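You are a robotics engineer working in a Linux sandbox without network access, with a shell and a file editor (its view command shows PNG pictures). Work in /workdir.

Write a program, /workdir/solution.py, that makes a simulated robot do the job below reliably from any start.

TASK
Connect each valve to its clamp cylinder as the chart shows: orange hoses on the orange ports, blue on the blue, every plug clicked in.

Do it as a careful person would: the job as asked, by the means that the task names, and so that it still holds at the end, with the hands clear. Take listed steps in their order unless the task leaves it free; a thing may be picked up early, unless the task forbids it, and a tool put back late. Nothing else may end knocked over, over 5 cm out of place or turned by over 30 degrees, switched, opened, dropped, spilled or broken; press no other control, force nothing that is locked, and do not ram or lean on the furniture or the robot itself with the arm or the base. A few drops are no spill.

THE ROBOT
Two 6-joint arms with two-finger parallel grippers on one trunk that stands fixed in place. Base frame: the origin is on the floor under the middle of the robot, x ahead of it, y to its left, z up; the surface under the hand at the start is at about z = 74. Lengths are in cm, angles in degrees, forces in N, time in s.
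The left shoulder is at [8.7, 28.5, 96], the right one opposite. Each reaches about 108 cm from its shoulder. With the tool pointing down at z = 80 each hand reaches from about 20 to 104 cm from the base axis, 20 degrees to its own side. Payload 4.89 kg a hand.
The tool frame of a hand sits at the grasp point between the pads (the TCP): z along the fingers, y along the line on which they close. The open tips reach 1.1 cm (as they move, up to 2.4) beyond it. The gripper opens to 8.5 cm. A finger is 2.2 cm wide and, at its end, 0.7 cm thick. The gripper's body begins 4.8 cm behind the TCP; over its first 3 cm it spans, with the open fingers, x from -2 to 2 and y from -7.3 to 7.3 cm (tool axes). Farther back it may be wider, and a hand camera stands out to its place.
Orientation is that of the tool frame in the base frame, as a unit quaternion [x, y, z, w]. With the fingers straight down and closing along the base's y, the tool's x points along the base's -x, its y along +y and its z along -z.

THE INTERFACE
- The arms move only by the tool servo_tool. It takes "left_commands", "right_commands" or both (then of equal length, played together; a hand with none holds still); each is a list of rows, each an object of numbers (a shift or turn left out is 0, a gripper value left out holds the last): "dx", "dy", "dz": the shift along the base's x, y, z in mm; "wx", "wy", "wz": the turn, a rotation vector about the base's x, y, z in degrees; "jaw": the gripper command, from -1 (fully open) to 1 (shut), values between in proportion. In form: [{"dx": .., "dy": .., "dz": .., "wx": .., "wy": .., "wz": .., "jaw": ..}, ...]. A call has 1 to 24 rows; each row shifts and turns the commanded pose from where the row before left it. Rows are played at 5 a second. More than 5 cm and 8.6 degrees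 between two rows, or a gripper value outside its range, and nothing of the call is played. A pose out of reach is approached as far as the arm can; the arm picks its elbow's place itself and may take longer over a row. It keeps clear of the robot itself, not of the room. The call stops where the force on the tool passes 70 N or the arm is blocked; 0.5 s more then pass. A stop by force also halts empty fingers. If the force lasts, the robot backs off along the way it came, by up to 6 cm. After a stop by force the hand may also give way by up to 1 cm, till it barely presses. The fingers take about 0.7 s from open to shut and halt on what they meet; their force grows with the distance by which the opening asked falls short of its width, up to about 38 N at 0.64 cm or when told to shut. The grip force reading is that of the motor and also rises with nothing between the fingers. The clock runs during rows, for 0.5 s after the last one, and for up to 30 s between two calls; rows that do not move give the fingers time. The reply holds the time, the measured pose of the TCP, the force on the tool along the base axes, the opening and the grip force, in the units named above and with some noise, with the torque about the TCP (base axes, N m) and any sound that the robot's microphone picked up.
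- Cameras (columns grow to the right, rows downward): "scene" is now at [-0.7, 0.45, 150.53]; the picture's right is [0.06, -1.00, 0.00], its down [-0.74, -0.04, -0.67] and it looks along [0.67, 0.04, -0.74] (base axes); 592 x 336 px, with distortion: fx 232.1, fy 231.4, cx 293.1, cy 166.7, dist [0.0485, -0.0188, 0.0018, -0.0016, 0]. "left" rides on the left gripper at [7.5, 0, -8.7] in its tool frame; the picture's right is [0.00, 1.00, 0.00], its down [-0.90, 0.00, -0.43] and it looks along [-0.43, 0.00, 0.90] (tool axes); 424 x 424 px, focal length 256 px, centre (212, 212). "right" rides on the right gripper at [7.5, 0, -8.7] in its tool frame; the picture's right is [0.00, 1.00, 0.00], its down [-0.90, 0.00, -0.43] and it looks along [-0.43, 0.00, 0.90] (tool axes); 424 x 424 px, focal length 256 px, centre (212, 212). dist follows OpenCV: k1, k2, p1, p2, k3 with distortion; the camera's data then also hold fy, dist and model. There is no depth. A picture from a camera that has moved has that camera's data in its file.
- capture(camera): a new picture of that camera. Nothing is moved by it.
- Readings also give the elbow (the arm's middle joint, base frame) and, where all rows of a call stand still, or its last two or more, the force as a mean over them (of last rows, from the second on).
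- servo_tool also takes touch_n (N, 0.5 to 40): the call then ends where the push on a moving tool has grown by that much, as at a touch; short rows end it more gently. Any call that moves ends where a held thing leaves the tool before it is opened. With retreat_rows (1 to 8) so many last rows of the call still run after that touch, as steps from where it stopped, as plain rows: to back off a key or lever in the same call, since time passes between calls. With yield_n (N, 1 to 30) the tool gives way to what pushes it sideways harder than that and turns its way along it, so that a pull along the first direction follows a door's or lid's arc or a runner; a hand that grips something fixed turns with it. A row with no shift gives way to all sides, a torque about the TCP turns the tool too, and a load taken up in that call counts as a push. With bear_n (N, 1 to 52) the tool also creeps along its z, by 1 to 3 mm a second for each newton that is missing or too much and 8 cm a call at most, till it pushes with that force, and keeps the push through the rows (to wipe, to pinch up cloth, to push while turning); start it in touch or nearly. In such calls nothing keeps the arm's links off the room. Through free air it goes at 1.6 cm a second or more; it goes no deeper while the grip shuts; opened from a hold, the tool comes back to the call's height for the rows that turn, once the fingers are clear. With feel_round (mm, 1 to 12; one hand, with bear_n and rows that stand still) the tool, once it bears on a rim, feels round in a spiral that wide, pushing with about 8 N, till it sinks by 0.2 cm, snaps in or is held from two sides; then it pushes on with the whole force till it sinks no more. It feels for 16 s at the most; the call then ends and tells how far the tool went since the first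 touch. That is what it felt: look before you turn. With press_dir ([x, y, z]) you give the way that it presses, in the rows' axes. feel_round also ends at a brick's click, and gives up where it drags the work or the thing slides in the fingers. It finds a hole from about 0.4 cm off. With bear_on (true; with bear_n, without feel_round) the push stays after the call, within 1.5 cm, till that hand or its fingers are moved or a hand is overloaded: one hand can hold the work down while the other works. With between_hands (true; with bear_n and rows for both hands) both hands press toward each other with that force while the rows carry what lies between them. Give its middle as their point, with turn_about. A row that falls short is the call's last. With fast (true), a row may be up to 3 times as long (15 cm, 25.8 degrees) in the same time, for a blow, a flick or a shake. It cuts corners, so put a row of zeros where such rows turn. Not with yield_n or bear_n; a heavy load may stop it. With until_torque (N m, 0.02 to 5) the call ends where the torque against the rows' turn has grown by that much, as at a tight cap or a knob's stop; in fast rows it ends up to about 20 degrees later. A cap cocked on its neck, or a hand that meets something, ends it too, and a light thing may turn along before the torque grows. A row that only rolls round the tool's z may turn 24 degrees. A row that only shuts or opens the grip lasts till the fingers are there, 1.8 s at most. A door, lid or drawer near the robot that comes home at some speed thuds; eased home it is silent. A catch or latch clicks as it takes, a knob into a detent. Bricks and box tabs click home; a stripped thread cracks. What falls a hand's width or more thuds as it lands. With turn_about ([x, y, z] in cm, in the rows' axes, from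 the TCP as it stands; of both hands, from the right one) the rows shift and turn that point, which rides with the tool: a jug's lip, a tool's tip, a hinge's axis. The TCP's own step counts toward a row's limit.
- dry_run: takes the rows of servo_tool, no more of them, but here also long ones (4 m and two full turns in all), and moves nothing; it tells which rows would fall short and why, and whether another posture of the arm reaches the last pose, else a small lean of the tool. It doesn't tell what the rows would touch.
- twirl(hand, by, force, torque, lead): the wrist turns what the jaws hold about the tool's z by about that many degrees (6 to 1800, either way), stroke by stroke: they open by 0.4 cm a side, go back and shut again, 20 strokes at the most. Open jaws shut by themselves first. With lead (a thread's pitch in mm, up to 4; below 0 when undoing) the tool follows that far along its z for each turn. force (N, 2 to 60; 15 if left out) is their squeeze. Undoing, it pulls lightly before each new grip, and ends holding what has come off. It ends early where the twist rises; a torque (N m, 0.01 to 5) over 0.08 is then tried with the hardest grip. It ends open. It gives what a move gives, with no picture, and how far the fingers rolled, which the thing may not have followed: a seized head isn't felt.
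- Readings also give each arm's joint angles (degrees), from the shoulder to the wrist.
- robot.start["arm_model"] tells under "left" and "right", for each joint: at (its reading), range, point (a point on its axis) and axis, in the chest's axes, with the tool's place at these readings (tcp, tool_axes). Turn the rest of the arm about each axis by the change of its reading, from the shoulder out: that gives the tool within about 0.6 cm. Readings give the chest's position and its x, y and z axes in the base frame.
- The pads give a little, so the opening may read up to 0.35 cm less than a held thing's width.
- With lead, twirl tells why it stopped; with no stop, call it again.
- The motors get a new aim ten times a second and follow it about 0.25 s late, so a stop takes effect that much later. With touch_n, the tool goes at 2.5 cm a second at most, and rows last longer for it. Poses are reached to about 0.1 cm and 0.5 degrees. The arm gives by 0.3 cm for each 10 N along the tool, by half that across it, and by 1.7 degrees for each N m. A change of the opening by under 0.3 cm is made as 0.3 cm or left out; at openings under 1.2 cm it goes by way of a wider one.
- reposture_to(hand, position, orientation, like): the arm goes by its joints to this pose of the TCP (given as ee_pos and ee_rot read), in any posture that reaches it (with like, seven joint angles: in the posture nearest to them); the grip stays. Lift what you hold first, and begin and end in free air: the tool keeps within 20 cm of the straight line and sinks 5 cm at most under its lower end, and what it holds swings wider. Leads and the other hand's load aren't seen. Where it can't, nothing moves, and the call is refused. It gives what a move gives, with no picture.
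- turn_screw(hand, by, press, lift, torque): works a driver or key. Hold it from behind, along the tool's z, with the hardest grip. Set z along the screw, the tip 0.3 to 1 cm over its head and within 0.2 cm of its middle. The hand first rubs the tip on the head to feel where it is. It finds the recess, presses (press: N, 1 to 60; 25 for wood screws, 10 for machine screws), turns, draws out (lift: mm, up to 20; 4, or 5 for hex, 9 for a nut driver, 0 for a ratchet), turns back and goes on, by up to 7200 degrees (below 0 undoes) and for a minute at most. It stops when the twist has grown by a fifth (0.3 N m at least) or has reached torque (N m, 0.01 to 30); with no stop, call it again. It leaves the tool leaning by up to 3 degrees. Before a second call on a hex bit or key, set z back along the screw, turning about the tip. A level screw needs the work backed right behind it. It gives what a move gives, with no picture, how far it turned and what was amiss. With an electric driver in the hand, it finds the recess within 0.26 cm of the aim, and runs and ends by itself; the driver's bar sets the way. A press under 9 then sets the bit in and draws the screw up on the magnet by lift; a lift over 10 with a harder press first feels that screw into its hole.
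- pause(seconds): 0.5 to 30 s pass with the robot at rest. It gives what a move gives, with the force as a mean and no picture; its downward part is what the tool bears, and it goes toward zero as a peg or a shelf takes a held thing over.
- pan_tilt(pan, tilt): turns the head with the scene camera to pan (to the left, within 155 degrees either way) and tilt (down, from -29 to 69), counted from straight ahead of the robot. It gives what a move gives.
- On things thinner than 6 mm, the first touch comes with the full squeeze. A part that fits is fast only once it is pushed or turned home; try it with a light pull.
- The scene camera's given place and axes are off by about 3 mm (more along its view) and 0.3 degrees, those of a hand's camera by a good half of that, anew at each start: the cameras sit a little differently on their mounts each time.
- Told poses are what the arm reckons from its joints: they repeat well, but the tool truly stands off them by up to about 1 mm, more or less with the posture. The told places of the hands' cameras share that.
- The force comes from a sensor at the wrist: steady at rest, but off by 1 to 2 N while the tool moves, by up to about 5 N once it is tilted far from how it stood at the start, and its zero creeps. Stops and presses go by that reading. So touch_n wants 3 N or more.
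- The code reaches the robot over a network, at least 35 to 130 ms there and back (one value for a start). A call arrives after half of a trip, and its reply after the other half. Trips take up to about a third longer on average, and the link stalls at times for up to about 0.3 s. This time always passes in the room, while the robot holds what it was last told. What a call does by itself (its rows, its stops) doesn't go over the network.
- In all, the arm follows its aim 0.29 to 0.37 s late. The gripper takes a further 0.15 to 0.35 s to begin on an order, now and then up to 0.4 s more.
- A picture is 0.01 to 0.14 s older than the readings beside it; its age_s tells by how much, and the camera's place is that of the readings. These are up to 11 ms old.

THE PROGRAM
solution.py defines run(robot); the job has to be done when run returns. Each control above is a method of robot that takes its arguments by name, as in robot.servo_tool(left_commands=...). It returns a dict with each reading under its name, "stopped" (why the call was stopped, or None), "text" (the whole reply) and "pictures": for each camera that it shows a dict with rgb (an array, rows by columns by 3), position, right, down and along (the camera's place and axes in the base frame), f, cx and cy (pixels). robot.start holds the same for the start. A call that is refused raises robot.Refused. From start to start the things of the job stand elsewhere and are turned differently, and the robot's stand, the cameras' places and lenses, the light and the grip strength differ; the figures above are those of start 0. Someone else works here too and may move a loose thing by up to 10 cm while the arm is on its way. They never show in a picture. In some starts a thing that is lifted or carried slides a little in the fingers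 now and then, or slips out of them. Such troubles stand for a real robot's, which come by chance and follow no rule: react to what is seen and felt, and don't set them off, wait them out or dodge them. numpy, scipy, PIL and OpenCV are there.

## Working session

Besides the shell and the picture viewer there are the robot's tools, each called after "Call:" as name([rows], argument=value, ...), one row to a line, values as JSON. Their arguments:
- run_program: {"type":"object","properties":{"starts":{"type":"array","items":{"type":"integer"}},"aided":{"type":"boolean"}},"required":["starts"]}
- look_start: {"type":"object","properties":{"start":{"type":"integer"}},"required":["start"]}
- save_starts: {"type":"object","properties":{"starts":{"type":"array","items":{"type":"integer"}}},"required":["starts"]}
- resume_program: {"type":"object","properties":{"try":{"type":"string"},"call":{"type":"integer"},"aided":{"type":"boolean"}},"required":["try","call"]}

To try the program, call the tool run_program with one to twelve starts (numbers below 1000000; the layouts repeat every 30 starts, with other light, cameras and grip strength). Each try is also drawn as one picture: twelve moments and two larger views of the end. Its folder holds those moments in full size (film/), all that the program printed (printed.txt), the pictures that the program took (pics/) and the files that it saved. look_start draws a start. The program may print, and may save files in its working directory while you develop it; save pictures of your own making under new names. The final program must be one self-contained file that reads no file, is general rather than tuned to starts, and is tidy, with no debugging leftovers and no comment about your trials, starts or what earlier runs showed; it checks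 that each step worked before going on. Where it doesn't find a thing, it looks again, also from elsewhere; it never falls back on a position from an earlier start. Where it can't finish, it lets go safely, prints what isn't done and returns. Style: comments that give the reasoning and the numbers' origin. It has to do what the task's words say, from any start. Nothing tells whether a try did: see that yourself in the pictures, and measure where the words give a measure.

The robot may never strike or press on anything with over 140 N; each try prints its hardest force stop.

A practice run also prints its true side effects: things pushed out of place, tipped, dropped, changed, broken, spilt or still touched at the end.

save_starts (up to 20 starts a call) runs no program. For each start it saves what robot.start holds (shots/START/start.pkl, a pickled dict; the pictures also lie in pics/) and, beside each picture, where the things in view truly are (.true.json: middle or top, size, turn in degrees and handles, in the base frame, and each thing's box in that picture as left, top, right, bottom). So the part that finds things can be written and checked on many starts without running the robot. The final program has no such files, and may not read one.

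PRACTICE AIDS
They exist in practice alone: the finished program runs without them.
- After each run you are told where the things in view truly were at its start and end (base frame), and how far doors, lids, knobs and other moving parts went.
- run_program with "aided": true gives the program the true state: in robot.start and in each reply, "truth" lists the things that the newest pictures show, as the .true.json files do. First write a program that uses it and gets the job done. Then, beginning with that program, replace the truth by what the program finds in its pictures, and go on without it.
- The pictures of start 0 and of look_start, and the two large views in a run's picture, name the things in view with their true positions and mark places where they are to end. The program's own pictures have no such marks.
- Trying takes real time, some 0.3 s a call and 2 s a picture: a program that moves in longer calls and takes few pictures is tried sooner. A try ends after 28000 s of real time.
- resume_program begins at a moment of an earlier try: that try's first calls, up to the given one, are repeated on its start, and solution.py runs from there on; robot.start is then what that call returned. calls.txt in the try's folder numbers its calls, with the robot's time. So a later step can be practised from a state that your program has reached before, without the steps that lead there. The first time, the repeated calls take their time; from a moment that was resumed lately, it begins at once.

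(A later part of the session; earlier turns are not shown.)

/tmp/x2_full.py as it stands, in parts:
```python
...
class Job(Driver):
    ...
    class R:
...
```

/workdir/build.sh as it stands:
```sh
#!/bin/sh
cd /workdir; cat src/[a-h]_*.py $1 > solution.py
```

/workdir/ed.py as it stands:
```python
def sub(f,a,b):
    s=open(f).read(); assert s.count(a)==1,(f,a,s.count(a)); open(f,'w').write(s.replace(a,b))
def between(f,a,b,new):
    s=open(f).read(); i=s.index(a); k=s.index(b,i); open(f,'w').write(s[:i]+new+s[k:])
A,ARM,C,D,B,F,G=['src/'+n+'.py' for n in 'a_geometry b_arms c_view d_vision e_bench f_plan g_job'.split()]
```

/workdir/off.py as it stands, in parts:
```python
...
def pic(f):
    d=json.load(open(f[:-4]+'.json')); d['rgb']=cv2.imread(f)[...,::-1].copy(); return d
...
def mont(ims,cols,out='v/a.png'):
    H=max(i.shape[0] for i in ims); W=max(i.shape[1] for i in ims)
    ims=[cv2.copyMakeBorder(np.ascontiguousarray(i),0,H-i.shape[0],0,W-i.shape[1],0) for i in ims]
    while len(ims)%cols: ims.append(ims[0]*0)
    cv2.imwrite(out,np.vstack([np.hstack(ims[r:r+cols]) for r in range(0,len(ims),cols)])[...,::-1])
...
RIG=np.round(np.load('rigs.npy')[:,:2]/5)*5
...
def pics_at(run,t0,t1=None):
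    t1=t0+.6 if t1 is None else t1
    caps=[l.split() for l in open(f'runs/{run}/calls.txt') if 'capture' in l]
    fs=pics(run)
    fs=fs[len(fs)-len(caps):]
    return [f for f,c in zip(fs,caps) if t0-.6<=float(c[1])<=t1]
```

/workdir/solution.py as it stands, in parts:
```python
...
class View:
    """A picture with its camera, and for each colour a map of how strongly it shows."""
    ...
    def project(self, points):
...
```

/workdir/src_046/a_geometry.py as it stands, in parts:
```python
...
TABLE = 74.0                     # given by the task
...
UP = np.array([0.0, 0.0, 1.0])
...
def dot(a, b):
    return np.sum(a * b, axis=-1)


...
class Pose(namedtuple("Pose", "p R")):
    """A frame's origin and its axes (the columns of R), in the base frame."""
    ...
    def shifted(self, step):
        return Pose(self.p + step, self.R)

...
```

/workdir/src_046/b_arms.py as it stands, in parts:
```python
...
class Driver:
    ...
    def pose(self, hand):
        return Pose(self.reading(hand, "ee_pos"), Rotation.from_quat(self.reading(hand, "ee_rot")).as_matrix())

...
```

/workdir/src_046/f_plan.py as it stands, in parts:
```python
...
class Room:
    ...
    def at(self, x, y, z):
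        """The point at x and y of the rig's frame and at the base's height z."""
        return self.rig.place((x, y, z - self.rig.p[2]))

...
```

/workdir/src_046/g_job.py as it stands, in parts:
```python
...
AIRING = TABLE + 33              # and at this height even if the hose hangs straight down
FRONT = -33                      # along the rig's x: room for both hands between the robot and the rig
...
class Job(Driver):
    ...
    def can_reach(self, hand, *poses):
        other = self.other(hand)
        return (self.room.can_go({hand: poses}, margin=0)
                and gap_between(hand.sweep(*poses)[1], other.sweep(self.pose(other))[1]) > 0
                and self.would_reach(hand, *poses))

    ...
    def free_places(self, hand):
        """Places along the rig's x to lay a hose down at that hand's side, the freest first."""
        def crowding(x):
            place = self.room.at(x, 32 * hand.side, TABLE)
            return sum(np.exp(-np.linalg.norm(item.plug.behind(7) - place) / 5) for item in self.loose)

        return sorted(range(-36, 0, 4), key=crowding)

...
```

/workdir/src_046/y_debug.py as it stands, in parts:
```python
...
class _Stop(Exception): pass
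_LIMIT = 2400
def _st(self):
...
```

View /workdir/v/a.png

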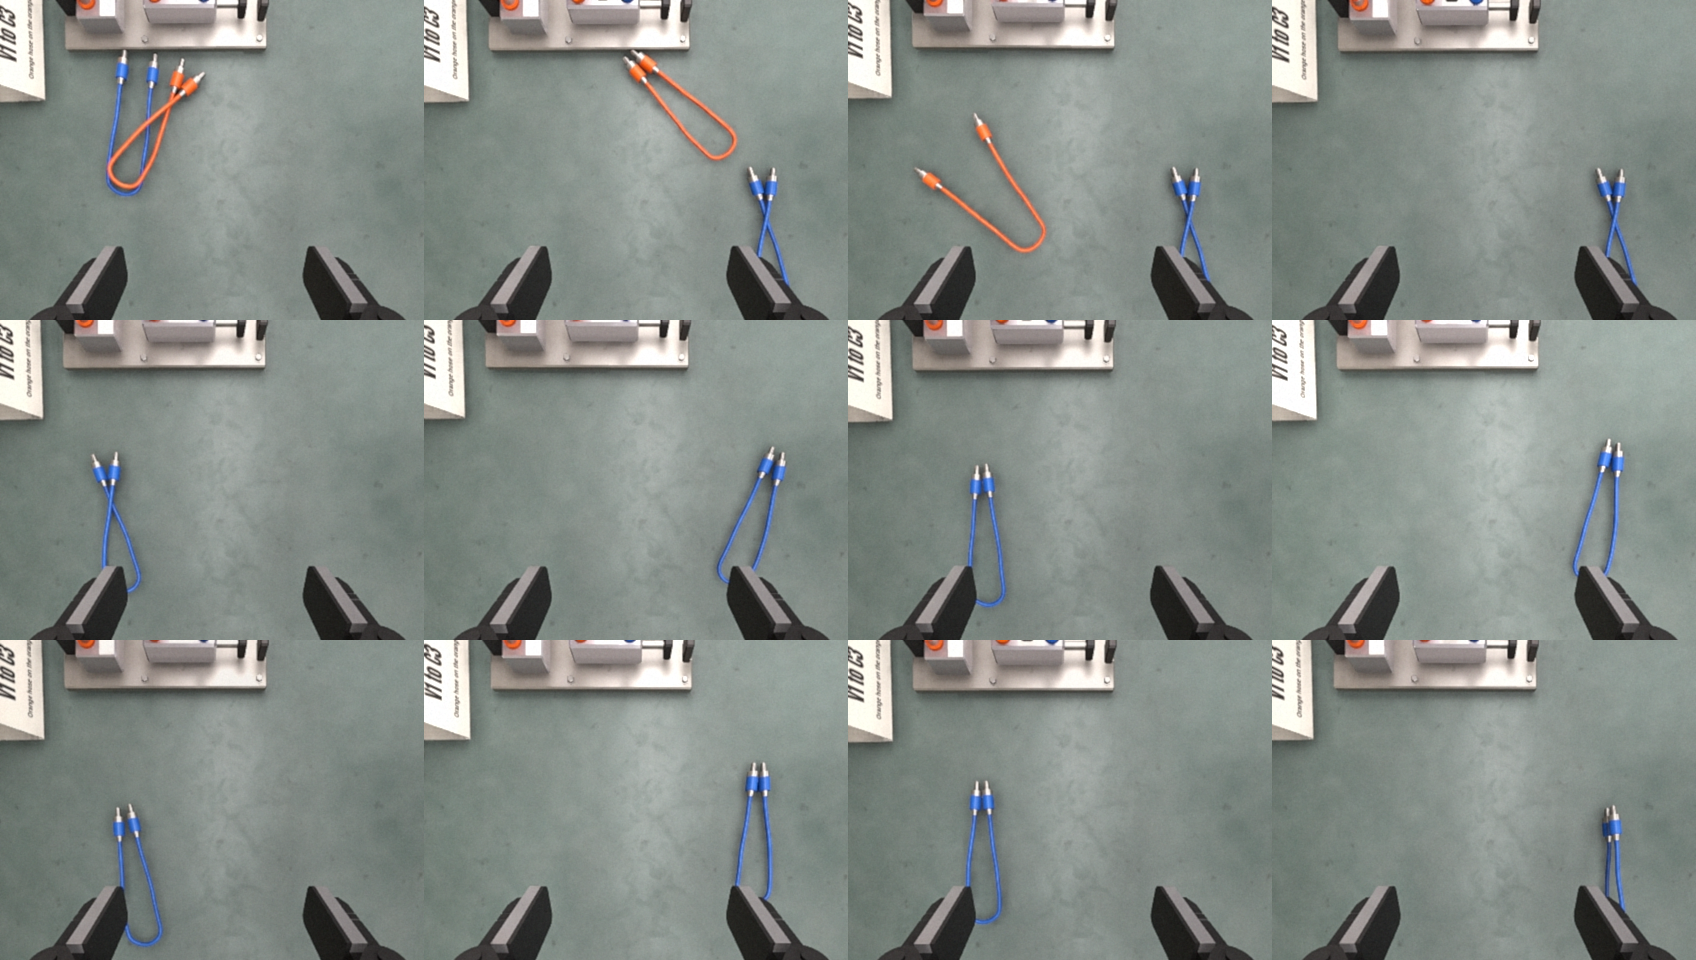

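```bash
cd /workdir; python - <<'EOF'
from ed import *
between(G,"            place = self.free_places(hand)[0]\n","            if self.can_reach(hand, *route):",'''            corner = self.room.at(FRONT, 26 * hand.side, AIRING)
            place = self.room.at(self.free_places(hand)[0], 42 * hand.side, TABLE + 3)
            # The hose's other leg hangs lower and lands first, so a sweep across the tube lays the two apart.
            sweep = 8 * pose.R[:, 1] * np.sign(dot(pose.R[:, 1], near - point))
            route = [pose.shifted(10 * UP), pose, pose.shifted(14 * UP)] + [
                Pose(p, pose.R) for p in (corner, place - sweep + 16 * UP, place + sweep)]
''')
EOF
grep -n "def pinches" -A22 src/g_job.py
```

```text
272:    def pinches(self, views, near, within):
273-        """Routes on which a hand can take a hose by its tube and lay it out on the freest place at its side.
274-        The fingers come straight down if they can; leaning along the tube, they reach farther."""
275-        tubes = [tube for view in views for tube in spot_tubes(view) if np.linalg.norm(tube[0] - near) < within]
276-        tubes.sort(key=lambda tube: np.linalg.norm(tube[0] - near) + self.tried(tube[0], "tube"))
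277-        for slant, (point, direction), way in product((90, 60), tubes, (-1, 1)):
278-            hand = self.left if self.room.rig.local(point)[1] > 0 else self.right
279-            # The pads end 0.12 over the bench. What hangs from them is taken round the rig's corner.
280-            pose = pose_for(grip_for(slant, HOSE_RADIUS - 0.12, -0.25), Plug(point, way * direction), UP)
281-            corner = self.room.at(FRONT, 26 * hand.side, AIRING)
282-            place = self.room.at(self.free_places(hand)[0], 42 * hand.side, TABLE + 3)
283-            # The hose's other leg hangs lower and lands first, so a sweep across the tube lays the two apart.
284-            sweep = 8 * pose.R[:, 1] * np.sign(dot(pose.R[:, 1], near - point))
285-            route = [pose.shifted(10 * UP), pose, pose.shifted(14 * UP)] + [
286-                Pose(p, pose.R) for p in (corner, place - sweep + 16 * UP, place + sweep)]
287-            if self.can_reach(hand, *route):
288-                yield hand, point, route
289-
290-    def draw_out(self, views, near, within):
291-        """Where no plug can be got at, a hose is laid out afresh. It is pinched as close to `near` as
292-        can be. Tells whether that was done."""
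293-        for hand, point, (ready, pose, *onward) in self.pinches(views, near, within):
294-            self.tried_grasps.append((point, "tube"))
```

Call:
save_starts(starts=[88])

```text
shots/88: start.pkl, pics/000_scene.true.json, pics/000_right.true.json, pics/000_left.true.json
```

```bash
cd /workdir; python -c "
from off import *
from solution import *
ims=[]
for s in (28,27,15,16,8,29,0,21,22,2,9,11):
    v=View(pic(f'shots/{s}/pics/000_scene.png')); im=v.rgb.astype(np.uint8).copy()
    r=RIG[s]
    for x in (-44,-50,-56):
        for y in np.arange(-66,67,6):
            p=v.project(np.array([r[0]+x,r[1]+y,74.])).round().astype(int); cv2.circle(im,tuple(p.tolist()),1,(255,255,0) if x==-44 else (255,0,255),-1)
    for y in(-60,60):
        for x in np.arange(-44,10,6):
            p=v.project(np.array([r[0]+x,r[1]+y,74.])).round().astype(int); cv2.circle(im,tuple(p.tolist()),1,(0,255,0),-1)
    cv2.putText(im,str(r),(5,20),0,.6,(255,255,255)); ims.append(im)
mont(ims,3)
"; python mkres.py 046_start88 1155.2 1; python - <<'EOF'
import re
EOF
```

```text
['674', '1155.2', 's', 'servo_tool']
[0, 1, 2, 3, 4, 5, 6, 8, 9, 10, 12, 13, 14, 15] [74.89 -0.11 79.   -0.1 ] {'right': [-0.025144377276811698, 0, -0.02090616989626426], 'left': [-0.18805114811180623, 0, 0.06441890292843766]}
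```

View /workdir/v/a.png

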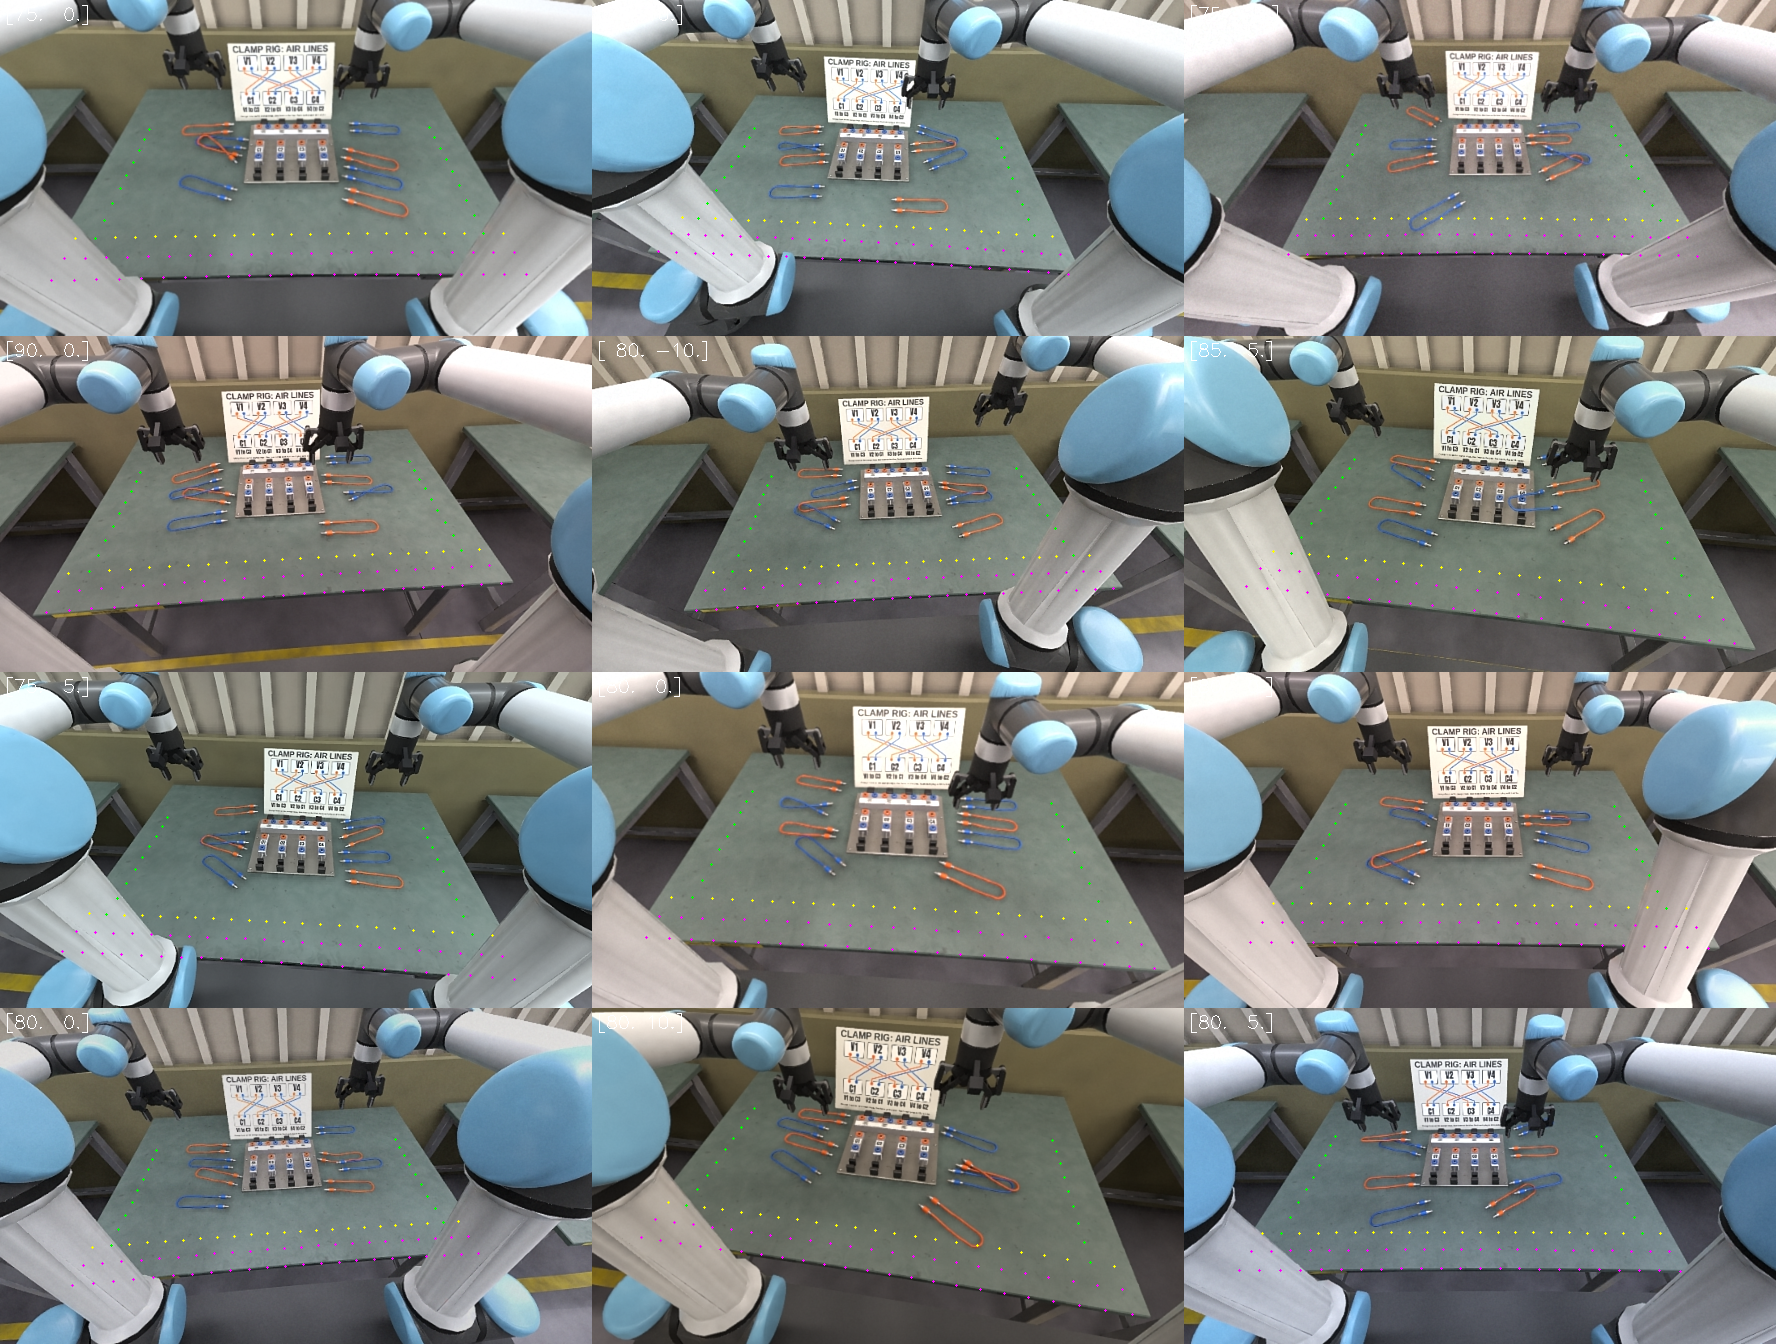

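```bash
cd /workdir; sed -i 's/^_LIMIT = 2400/_LIMIT = 3000/' src/y_debug.py; ./build.sh "src/y_debug.py src/z_resume.py"; python -c "import solution"
```

```text
(no output)
```

Call:
resume_program(try="046_start88", call=674)

```text
start 88: the program ran to its end; ended at 1445 s after 172 calls; force stops 0; side effects: none; picture: runs/048_start88/film.png
truly, at the start (base frame, cm): orange air hose middle [40.9, -30.5, 74.4]; orange hose plug middle [42.3, -19.4, 74.8], turned -19.0 degrees; orange hose plug middle [46.7, -20.9, 74.8], turned -19.0 degrees; blue air hose middle [49.6, 32.2, 74.4]; blue hose plug middle [43.9, 22.7, 74.8], turned 162.0 degrees; blue hose plug middle [47.8, 21.1, 74.8], turned 160.0 degrees; orange air hose middle [67.9, 30.7, 75.2]; orange hose plug middle [61.1, 22.2, 74.9], turned -47.0 degrees; orange hose plug middle [63.2, 21.1, 74.9], turned -18.0 degrees; blue air hose middle [51.1, -31.8, 74.4]; blue hose plug middle [52.1, -20.6, 74.8], turned -17.0 degrees; blue hose plug middle [56.5, -22.0, 74.8], turned -17.0 degrees; orange air hose middle [59.8, -32.5, 74.4]; orange hose plug middle [61.1, -21.3, 74.8], turned -19.0 degrees; orange hose plug middle [65.5, -22.8, 74.8], turned -18.0 degrees; blue air hose middle [70.8, 30.9, 74.4]
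truly, at the end (base frame, cm): orange air hose middle [69.7, -6.1, 90.7]; orange hose plug middle [65.8, -12.0, 80.1], turned 77.0 degrees; orange hose plug middle [74.9, -1.9, 80.1], turned 19.0 degrees; blue air hose middle [68.4, 1.5, 89.7]; blue hose plug middle [74.9, 9.3, 80.1], turned 16.0 degrees; blue hose plug middle [59.2, -4.0, 80.1], turned 62.0 degrees; orange air hose middle [70.3, -2.5, 90.5]; orange hose plug middle [74.9, -9.3, 80.1], turned -91.0 degrees; orange hose plug middle [65.8, 4.0, 80.1], turned -90.0 degrees; blue air hose middle [67.1, -7.7, 90.3]; blue hose plug middle [74.9, -5.5, 80.1], turned -165.0 degrees; blue hose plug middle [59.2, -12.0, 80.1], turned -167.0 degrees; orange air hose middle [69.4, 8.3, 90.8]; orange hose plug middle [74.9, 5.5, 80.1], turned 135.0 degrees; orange hose plug middle [65.8, 12.0, 80.1], turned 161.0 degrees; blue air hose middle [65.3, -5.9, 89.0]
Trouble: the plug did not click in
done 8
```

```bash
cd /workdir; ./lf 048_start88 0 2000 170 | grep -v -E "hover|bear_n|t10|let_go|t5"; python -c "
from off import *
ts=[float(l.split()[0]) for l in open('runs/048_start88/log.txt') if l.split()[1]=='search']
ims=[pic([f for f in pics_at('048_start88',t) if 'left' in f][0])['rgb'] for t in ts]
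mont(ims,3)
"
```

```text
1156.4 pick 
1156.4 search 
1215.0 -> (Pick(10.1,Loose(Plug[36.48 32.33 74.79][-0.25 -0.97 0. ],1,side-1,w0,x0),left,Grasp(8.3,slant36,[-0.57 0. 1.89],2.1)),[12])
1215.0 draw_out 
1247.9 -> True
1247.9 pick 
1247.9 search 
1247.9 -> (Pick(0.7,Loose(Plug[61.69 35.41 74.8 ][-0.19 -0.98 0.01],1,side-1,w1,x0),left,Grasp(0.0,slant36,[-0.57 0. 1.89],3.2)),[2])
1258.3 grip left Plug[-0.58 -0. 1.84][0.59 0. 0.81] gap 1.60 44N off [-0.04 0.06 0.15] axis [-0.18 -0.98 -0.04]
1269.4 hand_over 
1269.4 -> ((135,225,225,0.73),[1],Plug[39.25 3.29 86. ][ 0.11 0.11 -0.99])
1288.0 grip right Plug[-0.11 0. 1.59][0.65 0. 0.76] gap 1.63 43N off [ 1.82 -1.61 -0.34] axis [-0.01 0.11 -0.99]
1288.0 connect 
1296.1 plug_in left (11,180,0) port off [-0.06 -0. -0.19]
1300.5 left t19} | r10 touch | F [4.7 1.8 2.2] tip [-15.71 3.93 -0. ]
1306.2 left t19} | r13 touch | F [4.6 1.9 2.1] tip [-15.38 4.02 -0.59]
1309.3 left t30} | r12 touch | F [ 3.6 1.4 -2.3] tip [-15.39 4.03 -0.95]
1313.3 left wig | None | F [-2.1 6.2 28.6] tip [-15.26 4.07 -1.14]
1314.2 TROUBLE in plug_in : the plug did not click in
1314.2 recover 
1323.7 hand_over 
1323.7 -> ((270,90,90,0.26),[2],Plug[41.89 3.7 86. ][-0. -0.16 -0.99])
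1345.3 grip left Plug[-0.1 0. 1.57][ 0.64 -0. 0.77] gap 1.60 43N off [-1.48 -0.61 0.47] axis [-0.02 -0.05 -1. ]
1345.3 connect 
1353.4 plug_in right (7,240,0) port off [-0.03 0.03 -0.15]
1359.0 right t19} | r15 touch | F [2.4 1.3 1.1] tip [ -0.03 -12.93 -1.03]
1362.3 right t30} | r13 touch | snap F [2.6 2. 2.8] tip [ -0.01 -12.89 -1.5 ]
1364.6 SEAT right slant40 [ 0.01 0.03 -1.35]
1364.6 plug_in left (11,150,0) port off [-0.08 -0.07 -0.21]
1369.0 left t19} | r11 touch | F [3.6 2. 2.8] tip [-15.79 3.92 -0.29]
1374.5 left t19} | r11 touch | F [4.2 1.7 2.6] tip [-15.59 3.77 -0.29]
1380.7 left t19} | r15 touch | F [4.5 4.7 3.1] tip [-16.01 4.24 -1.02]
1383.4 left t30} | r10 touch | F [4.7 5. 2.8] tip [-15.94 4.2 -1.09]
1387.4 left wig | None | snap F [ 5.2 6.6 29.8] tip [-15.77 4.09 -1.75]
1390.7 SEAT left slant40 [ 0.08 -0.15 -1.54]
1406.1 inspect False
1445.4 INSPECT unseen set() [0 0 0 0 0 0 0 0 0 0 0 0 0 0 0 0] [6 8 8 7 5 6 6 5 8 7 5 8 6 7 5 7]Traceback (most recent call last):
  File "<string>", line 4, in <module>
    ims=[pic([f for f in pics_at('048_start88',t) if 'left' in f][0])['rgb'] for t in ts]
             ~~~~~~~~~~~~~~~~~~~~~~~~~~~~~~~~~~~~~~~~~~~~~~~~~~~~^^^
IndexError: list index out of range
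```

View /workdir/v/a.png

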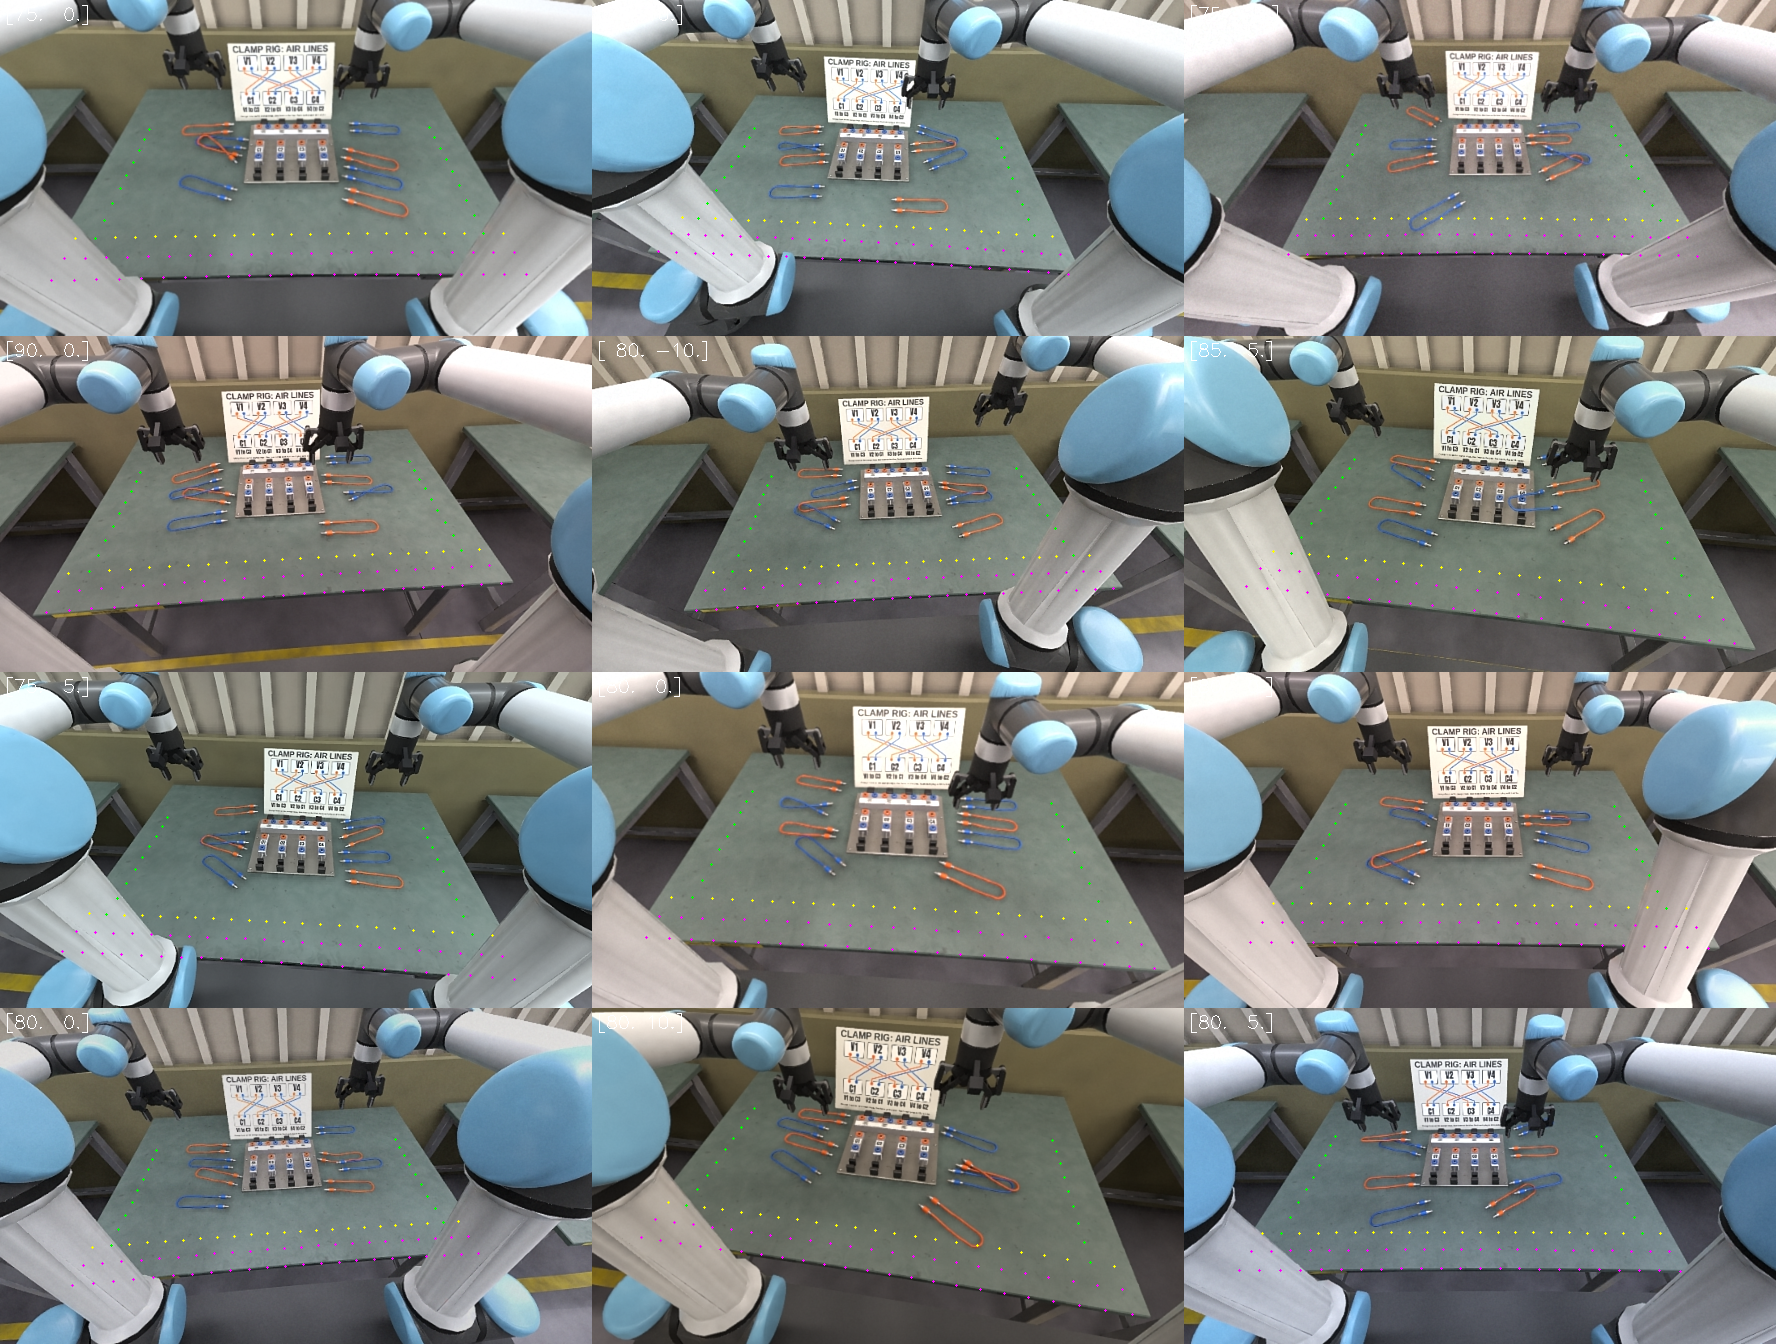

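```bash
cd /workdir; python mkres.py 046_start88 681.6 2; ./build.sh "src/y_debug.py src/z_resume.py"; grep -n -E " 68[01]\.[0-9] s" runs/046_start88/calls.txt
```

```text
['347', '681.6', 's', 'servo_tool']
[0, 1, 2, 3, 4, 5, 8, 9, 12, 13, 14, 15] [74.89 -0.11 79.   -0.1 ] {'right': [-0.025144377276811698, 0, -0.02090616989626426], 'left': [-0.18805114811180623, 0, 0.06441890292843766]}
347:347 681.6 s servo_tool
348:348 681.7 s capture
349:349 681.8 s capture
```

Call:
resume_program(try="046_start88", call=347)

```text
start 88: the program ran to its end; ended at 1138 s after 248 calls; force stops 0; side effects: none; picture: runs/049_start88/film.png
truly, at the start (base frame, cm): orange air hose middle [40.9, -30.5, 74.4]; orange hose plug middle [42.3, -19.4, 74.8], turned -19.0 degrees; orange hose plug middle [46.7, -20.9, 74.8], turned -19.0 degrees; blue air hose middle [49.6, 32.2, 74.4]; blue hose plug middle [43.9, 22.7, 74.8], turned 162.0 degrees; blue hose plug middle [47.8, 21.1, 74.8], turned 160.0 degrees; orange air hose middle [67.9, 30.7, 75.2]; orange hose plug middle [61.1, 22.2, 74.9], turned -47.0 degrees; orange hose plug middle [63.2, 21.1, 74.9], turned -18.0 degrees; blue air hose middle [51.1, -31.8, 74.4]; blue hose plug middle [52.1, -20.6, 74.8], turned -17.0 degrees; blue hose plug middle [56.5, -22.0, 74.8], turned -17.0 degrees; orange air hose middle [59.8, -32.5, 74.4]; orange hose plug middle [61.1, -21.3, 74.8], turned -19.0 degrees; orange hose plug middle [65.5, -22.8, 74.8], turned -18.0 degrees; blue air hose middle [70.8, 30.9, 74.4]
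truly, at the end (base frame, cm): orange air hose middle [70.3, -5.4, 90.5]; orange hose plug middle [65.8, -12.0, 80.1], turned 77.0 degrees; orange hose plug middle [74.9, -1.9, 80.1], turned 19.0 degrees; blue air hose middle [68.4, 1.5, 89.7]; blue hose plug middle [74.9, 9.3, 80.1], turned 16.0 degrees; blue hose plug middle [59.2, -4.0, 80.1], turned 62.0 degrees; orange air hose middle [69.4, -3.3, 90.4]; orange hose plug middle [65.8, 4.0, 80.1], turned -99.0 degrees; orange hose plug middle [74.9, -9.3, 80.1], turned 89.0 degrees; blue air hose middle [66.8, -7.9, 90.1]; blue hose plug middle [74.9, -5.5, 80.1], turned -165.0 degrees; blue hose plug middle [59.2, -12.0, 80.1], turned -167.0 degrees; orange air hose middle [69.4, 8.3, 90.9]; orange hose plug middle [74.9, 5.5, 80.1], turned 135.0 degrees; orange hose plug middle [65.8, 12.0, 80.1], turned 161.0 degrees; blue air hose middle [66.8, -4.9, 89.5]
Trouble: the plug is not where it should be
done 8
```

```bash
cd /workdir; r=$(ls runs | tail -1); ./lf $r 0 3000 170 | grep -v -E "hover|bear_n|t10|let_go|t5|pick|search"
```

```text
 738.6 -> (Pick(13.4,Loose(Plug[61.63 22.32 74.79][-0.74 -0.67 0. ],0,side1,w1,x1),left,Grasp(13.7,slant70,[-1.13 -0. 1.6 ],2.1)),[12])
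 738.6 draw_out 
 770.8 -> True
 770.8 -> (Pick(7.1,Loose(Plug[63.15 21.46 74.8 ][-0.37 -0.93 0.02],0,side-1,w1,x0),left,Grasp(6.6,slant36,[-0.57 0. 1.89],2.1)),[2])
 786.8 grip left Plug[-0.55 -0. 1.83][ 0.59 -0. 0.81] gap 1.63 44N off [-0.24 0.13 0.17] axis [-0.39 -0.92 0.06]
 797.7 hand_over 
 797.7 -> ((135,225,225,0.34),[1],Plug[39.25 3.29 86. ][ 0.11 0.11 -0.99])
 810.0 TROUBLE in take : the plug is not where it should be
 810.0 recover 
 823.1 hand_over 
 849.5 find_hang False None turn -90 true plugs rel 
 849.5 free_hands 
 849.5 set_down 
 893.5 -> (Pick(3.4,Loose(Plug[65.59 27.59 74.8 ][-0.75 -0.66 0.01],0,side1,w1,x0),left,Grasp(0.1,slant42,[-0.5 0. 1.97],3.2)),[2])
 905.1 grip left Plug[-0.49 0. 2.03][ 0.67 -0. 0.74] gap 1.63 44N off [-0.17 0.09 0.12] axis [-0.75 -0.67 0.02]
 915.4 hand_over 
 915.4 -> ((45,315,315,1.66),[1],Plug[44.53 -8.71 86. ][-0.11 0.11 -0.99])
 937.6 grip right Plug[-0.17 0. 1.64][0.64 0. 0.77] gap 1.63 43N off [-0.33 -0.35 0.29] axis [-0.03 0.07 -1. ]
 937.6 connect 
 951.1 plug_in left (10,180,4) port off [ 0.03 -0.03 -0.22]
 956.9 left t19} | r17 touch | F [5.2 2.9 2.3] tip [-9.05 4.06 -1.27]
 960.4 left t30} | r14 touch | snap F [4. 4.2 1. ] tip [-9. 4.07 -1.8 ]
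 962.7 SEAT left slant42 [-0.09 -0.09 -1.57]
 962.7 plug_in right (6,270,0) port off [-0.02 0.02 -0.14]
 967.0 right t19} | r10 touch | F [ 2.4 -1.4 3.8] tip [ 0.04 -9.33 -0.12]
 972.1 right t19} | r10 touch | F [2.4 0.3 2.5] tip [ 0. -8.99 -0.06]
 978.1 right t19} | r14 touch | F [2.5 1.6 2.4] tip [ 0.02 -9.46 -0.81]
 980.6 right t30} | r10 touch | F [1.2 2.2 5.1] tip [ 0.04 -9.46 -0.84]
 984.6 right wig | None | snap F [-3.8 5.5 31. ] tip [ 0.03 -9.3 -1.51]
 987.9 SEAT right slant40 [ 0.02 0.06 -1.37]
1005.7 -> (Pick(1.7,Loose(Plug[29.92 33.76 74.81][-0.24 -0.97 0. ],1,side-1,w0,x0),left,Grasp(0.0,slant36,[-0.57 0. 1.89],3.2)),[2])
1017.3 grip left Plug[-0.54 -0. 1.86][ 0.59 -0. 0.81] gap 1.60 44N off [0.04 0.06 0.01] axis [-0.23 -0.97 0.02]
1028.4 hand_over 
1028.4 -> ((135,225,225,0.73),[1],Plug[39.25 3.29 86. ][ 0.11 0.11 -0.99])
1046.9 grip right Plug[-0.11 -0. 1.63][ 0.64 -0. 0.77] gap 1.60 44N off [-0.34 0.21 0.38] axis [ 0.08 0.12 -0.99]
1046.9 connect 
1055.3 plug_in left (11,180,0) port off [-0.06 -0.02 -0.16]
1059.9 left t19} | r11 touch | F [4.1 1.8 2.3] tip [-15.76 3.91 -0.26]
1066.3 left t19} | r15 touch | F [2.4 2. 1.9] tip [-15.56 4.06 -1.07]
1069.2 left t30} | r11 touch | F [1.4 2.2 1.1] tip [-15.51 4.04 -1.24]
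1073.2 left wig | None | snap F [-4.3 5.8 29.7] tip [-15.55 4.05 -1.75]
1076.5 SEAT left slant36 [-0.19 -0.08 -1.57]
1076.5 plug_in right (7,240,0) port off [-0.02 0.01 -0.16]
1081.9 right t19} | r16 touch | snap F [-0.6 0. -4.5] tip [ -0. -12.87 -1.35]
1084.2 SEAT right slant40 [-0.03 0.01 -1.32]
1099.8 inspect False
1138.4 INSPECT unseen set() [0 0 0 0 0 0 0 0 0 0 0 0 0 0 0 0] [6 7 8 7 5 7 6 5 7 6 5 8 5 8 5 7]
```

```bash
cd /workdir; ./lf 046_start88 0 3000 170 | grep -E "plug_in .|SEAT|wig" | cut -c1-80 | paste - - | head -20; for r in runs/046_start*; do echo $r t19 $(grep -c "touch_n': 19" $r/log.txt) wig $(grep -c "turn_about" $r/log.txt); done; for s in 77 98 94 83; do ./lf 046_start$s 0 3000 170 | grep -B9 -A1 "did not click" | grep -v -E "hover|bear_n"; echo; done
```

```text
 96.5 plug_in right (2,225,0) port off [-0.07 0.1 -0.13]	 108.3 SEAT right slant36 [-0.11 0.05 -1.39]
 108.3 plug_in left (8,120,0) port off [-0.1 -0.02 -0.16]	 130.8 left wig | None | snap F [ 4.2 -2.3 31.2] tip [-9.07 12.08 -1.63]
 134.1 SEAT left slant40 [ 0.01 -0.15 -1.47]	 209.4 plug_in right (3,225,0) port off [-0.08 0.09 -0.12]
 221.1 SEAT right slant36 [-0.14 0.06 -1.46]	 221.1 plug_in left (9,105,0) port off [-0.13 -0.02 -0.21]
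 241.5 SEAT left slant40 [ 0.04 -0.14 -1.38]	 317.5 plug_in left (1,105,4) port off [-0.15 0.07 -0.15]
 329.1 SEAT left slant36 [-0.05 -0.16 -1.51]	 329.1 plug_in right (13,240,0) port off [ 0.01 0.08 -0.11]
 349.8 SEAT right slant40 [ 0.15 0.02 -1.31]	 418.4 plug_in left (0,120,0) port off [-0.17 0.05 -0.15]
 429.9 SEAT left slant36 [-0.02 -0.17 -1.44]	 429.9 plug_in right (12,255,0) port off [-0.03 0.09 -0.14]
 437.4 SEAT right slant40 [ 0.08 0.03 -1.32]	 532.8 plug_in right (4,285,0) port off [ 0. 0.03 -0.07]
 544.1 SEAT right slant40 [-0.06 0.04 -1.44]	 544.1 plug_in left (14,165,0) port off [ 0.01 -0.08 -0.19]
 555.1 SEAT left slant40 [-0.05 -0.15 -1.43]	 627.9 plug_in right (5,285,4) port off [-0.01 0.03 -0.1 ]
 636.0 SEAT right slant36 [-0.05 0.07 -1.41]	 636.0 plug_in left (15,150,0) port off [-0.06 -0.07 -0.21]
 658.7 left wig | None | snap F [ 8.5 4.7 29.7] tip [-15.64 -11.96 -1.63]	 662.0 SEAT left slant40 [-0.05 -0.17 -1.41]
 957.4 plug_in left (10,180,4) port off [-0. -0.01 -0.26]	 968.7 SEAT left slant36 [-0.07 -0.06 -1.34]
 968.7 plug_in right (6,270,0) port off [-0.02 0.02 -0.11]	 976.4 SEAT right slant40 [ 0.01 0.05 -1.42]
1819.3 plug_in left (11,180,0) port off [-0.08 -0.04 -0.15]	1830.7 SEAT left slant36 [-0.14 -0.09 -1.49]
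1830.7 plug_in right (7,240,0) port off [-0.03 0.04 -0.17]	1838.4 SEAT right slant40 [-0.05 0.01 -1.33]
runs/046_start75 t19 19 wig 1
runs/046_start76 t19 18 wig 2
runs/046_start77 t19 24 wig 2
runs/046_start78 t19 17 wig 0
runs/046_start81 t19 17 wig 2
runs/046_start83 t19 22 wig 2
runs/046_start85 t19 18 wig 0
runs/046_start87 t19 21 wig 2
runs/046_start88 t19 24 wig 2
runs/046_start89 t19 19 wig 2
runs/046_start94 t19 25 wig 1
runs/046_start98 t19 21 wig 3
 476.1 plug_in left (14,165,0) port off [ 0.06 -0.06 0.06]
 480.4 left t19} | r11 touch | F [0.3 0.3 0.5] tip [ -8.94 -12.08 0.05]
 485.9 left t19} | r12 touch | F [ 1.1 -0.2 0.8] tip [ -8.63 -12.14 -0.04]
 491.4 left t19} | r12 touch | F [-0.3 0.3 0.5] tip [ -9.26 -11.97 0.02]
 496.9 left t19} | r11 touch | F [0.2 0.2 1. ] tip [ -9.07 -12.26 0.04]
 502.3 left t19} | r11 touch | F [-0.1 0.3 0.8] tip [ -8.96 -11.85 0.03]
 508.5 left t19} | r15 touch | F [ 2.6 -0.6 0.7] tip [ -8.3 -12.23 -0.31]
 511.8 left t30} | r13 touch | F [ 2.6 -0.6 -0.6] tip [ -8.3 -12.24 -0.5 ]
 515.7 left wig | None | F [ 1.9 2.7 29.8] tip [ -8.25 -12.24 -0.59]
 516.5 TROUBLE in plug_in : the plug did not click in
 516.5 recover 

 632.4 grip right Plug[-0.1 -0. 1.54][ 0.64 -0. 0.76] gap 1.60 30N off [-0.23 0.05 0.23] axis [ 0.1 -0.22 -0.97]
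 632.4 connect 
 642.1 plug_in left (14,165,0) port off [ 0.02 -0.28 0.12]
 646.6 left t19} | r12 touch | F [0.7 0.7 2.9] tip [ -8.91 -12.32 0.12]
 652.6 left t19} | r14 touch | F [-1.1 0.8 3. ] tip [ -8.72 -12.32 -0.56]
 656.5 left t30} | r16 touch | F [-2.4 2.2 1. ] tip [ -8.61 -12.36 -1.1 ]
 660.4 left wig | None | F [-6.6 6.9 29.1] tip [ -8.55 -12.4 -1.39]
 661.3 TROUBLE in plug_in : the plug did not click in
 661.3 recover 

 623.0 grip right Plug[-0.11 0. 1.61][0.65 0. 0.76] gap 1.64 34N off [ 0.1 0.11 -0.12] axis [-0.11 0.16 -0.98]
 623.0 connect 
 633.5 plug_in left (15,150,0) port off [-0.02 0.05 -0.04]
 638.0 left t19} | r11 touch | F [2.1 0.2 1.5] tip [-15.61 -12.01 -0.07]
 644.2 left t19} | r15 touch | F [0.5 1.2 1.4] tip [-15.36 -12.04 -0.75]
 647.2 left t30} | r12 touch | F [1. 0.1 1.7] tip [-15.41 -12.02 -0.75]
 651.1 left wig | None | F [-2.5 5.8 29.6] tip [-15.4 -12.04 -0.97]
 652.1 TROUBLE in plug_in : the plug did not click in
 652.1 recover 

 374.7 grip right Plug[-0.12 0. 1.58][ 0.64 -0. 0.77] gap 1.63 39N off [ 3.11 -2.42 -0.25] axis [ 0.03 0.09 -1. ]
 374.7 connect 
 382.1 plug_in left (0,120,0) port off [-0.04 0.16 -0.24]
 386.6 left t19} | r11 touch | F [-0.2 -0.9 0.3] tip [ 0.03 13. -0.17]
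 392.5 left t19} | r15 touch | F [ 0.6 -0.2 -0.5] tip [ 0.18 12.88 -0.87]
 395.5 left t30} | r12 touch | F [ 0.6 -0.5 1.9] tip [ 0.18 12.86 -0.89]
 399.4 left wig | None | F [-3.6 4.5 29.1] tip [ 0.16 12.91 -1.2 ]
 400.3 TROUBLE in plug_in : the plug did not click in
 400.3 recover 
```

```bash
cd /workdir && ./build.sh && wc solution.py && awk 'length>120' solution.py | head && python -c "import solution; print('ok')" && grep -n -i -E "debug|trial|start [0-9]|open\(|log\(|truth|earlier" solution.py | head -20; ls
```

```text
 1654 11334 89542 solution.py
ok
446:    band = cv2.GaussianBlur(np.log(view.rgb[245:300].sum(2) + 30), (0, 0), 1.0)
686:def shows_open(view, port):
1467:        self.heard(*CLICK)           # forgets any earlier click
1512:                    opened += [shows_open(view, port) for port in ports]
base.py
build.sh
crop.py
e1.py
e2.py
e3.py
e4.py
e5.py
e6.py
e7.py
e8.py
ed.py
geo.py
k1.py
kin.py
lf
lg
log.txt
m1.py
mkres.py
mont.py
off.py
old025.py
old_f_job.py
pics
rigs.npy
runs
shots
show.py
show2.py
solution.py
src
src_025
src_027
src_035
src_037
src_046
start0
t1.py
t10.py
t11.py
t12.py
t13.py
t14.py
t15.py
t16.py
t17.py
t18.py
t19.py
t2.py
t20.py
t21.py
t22.py
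t23.py
t24.py
t25.py
t26.py
t27.py
t28.py
t29.py
t3.py
t30.py
t31.py
t32.py
t33.py
t34.py
t35.py
t36.py
t4.py
t5.py
t6.py
t7.py
t8.py
t9.py
v
x1.py
x2.py
x3.py
```

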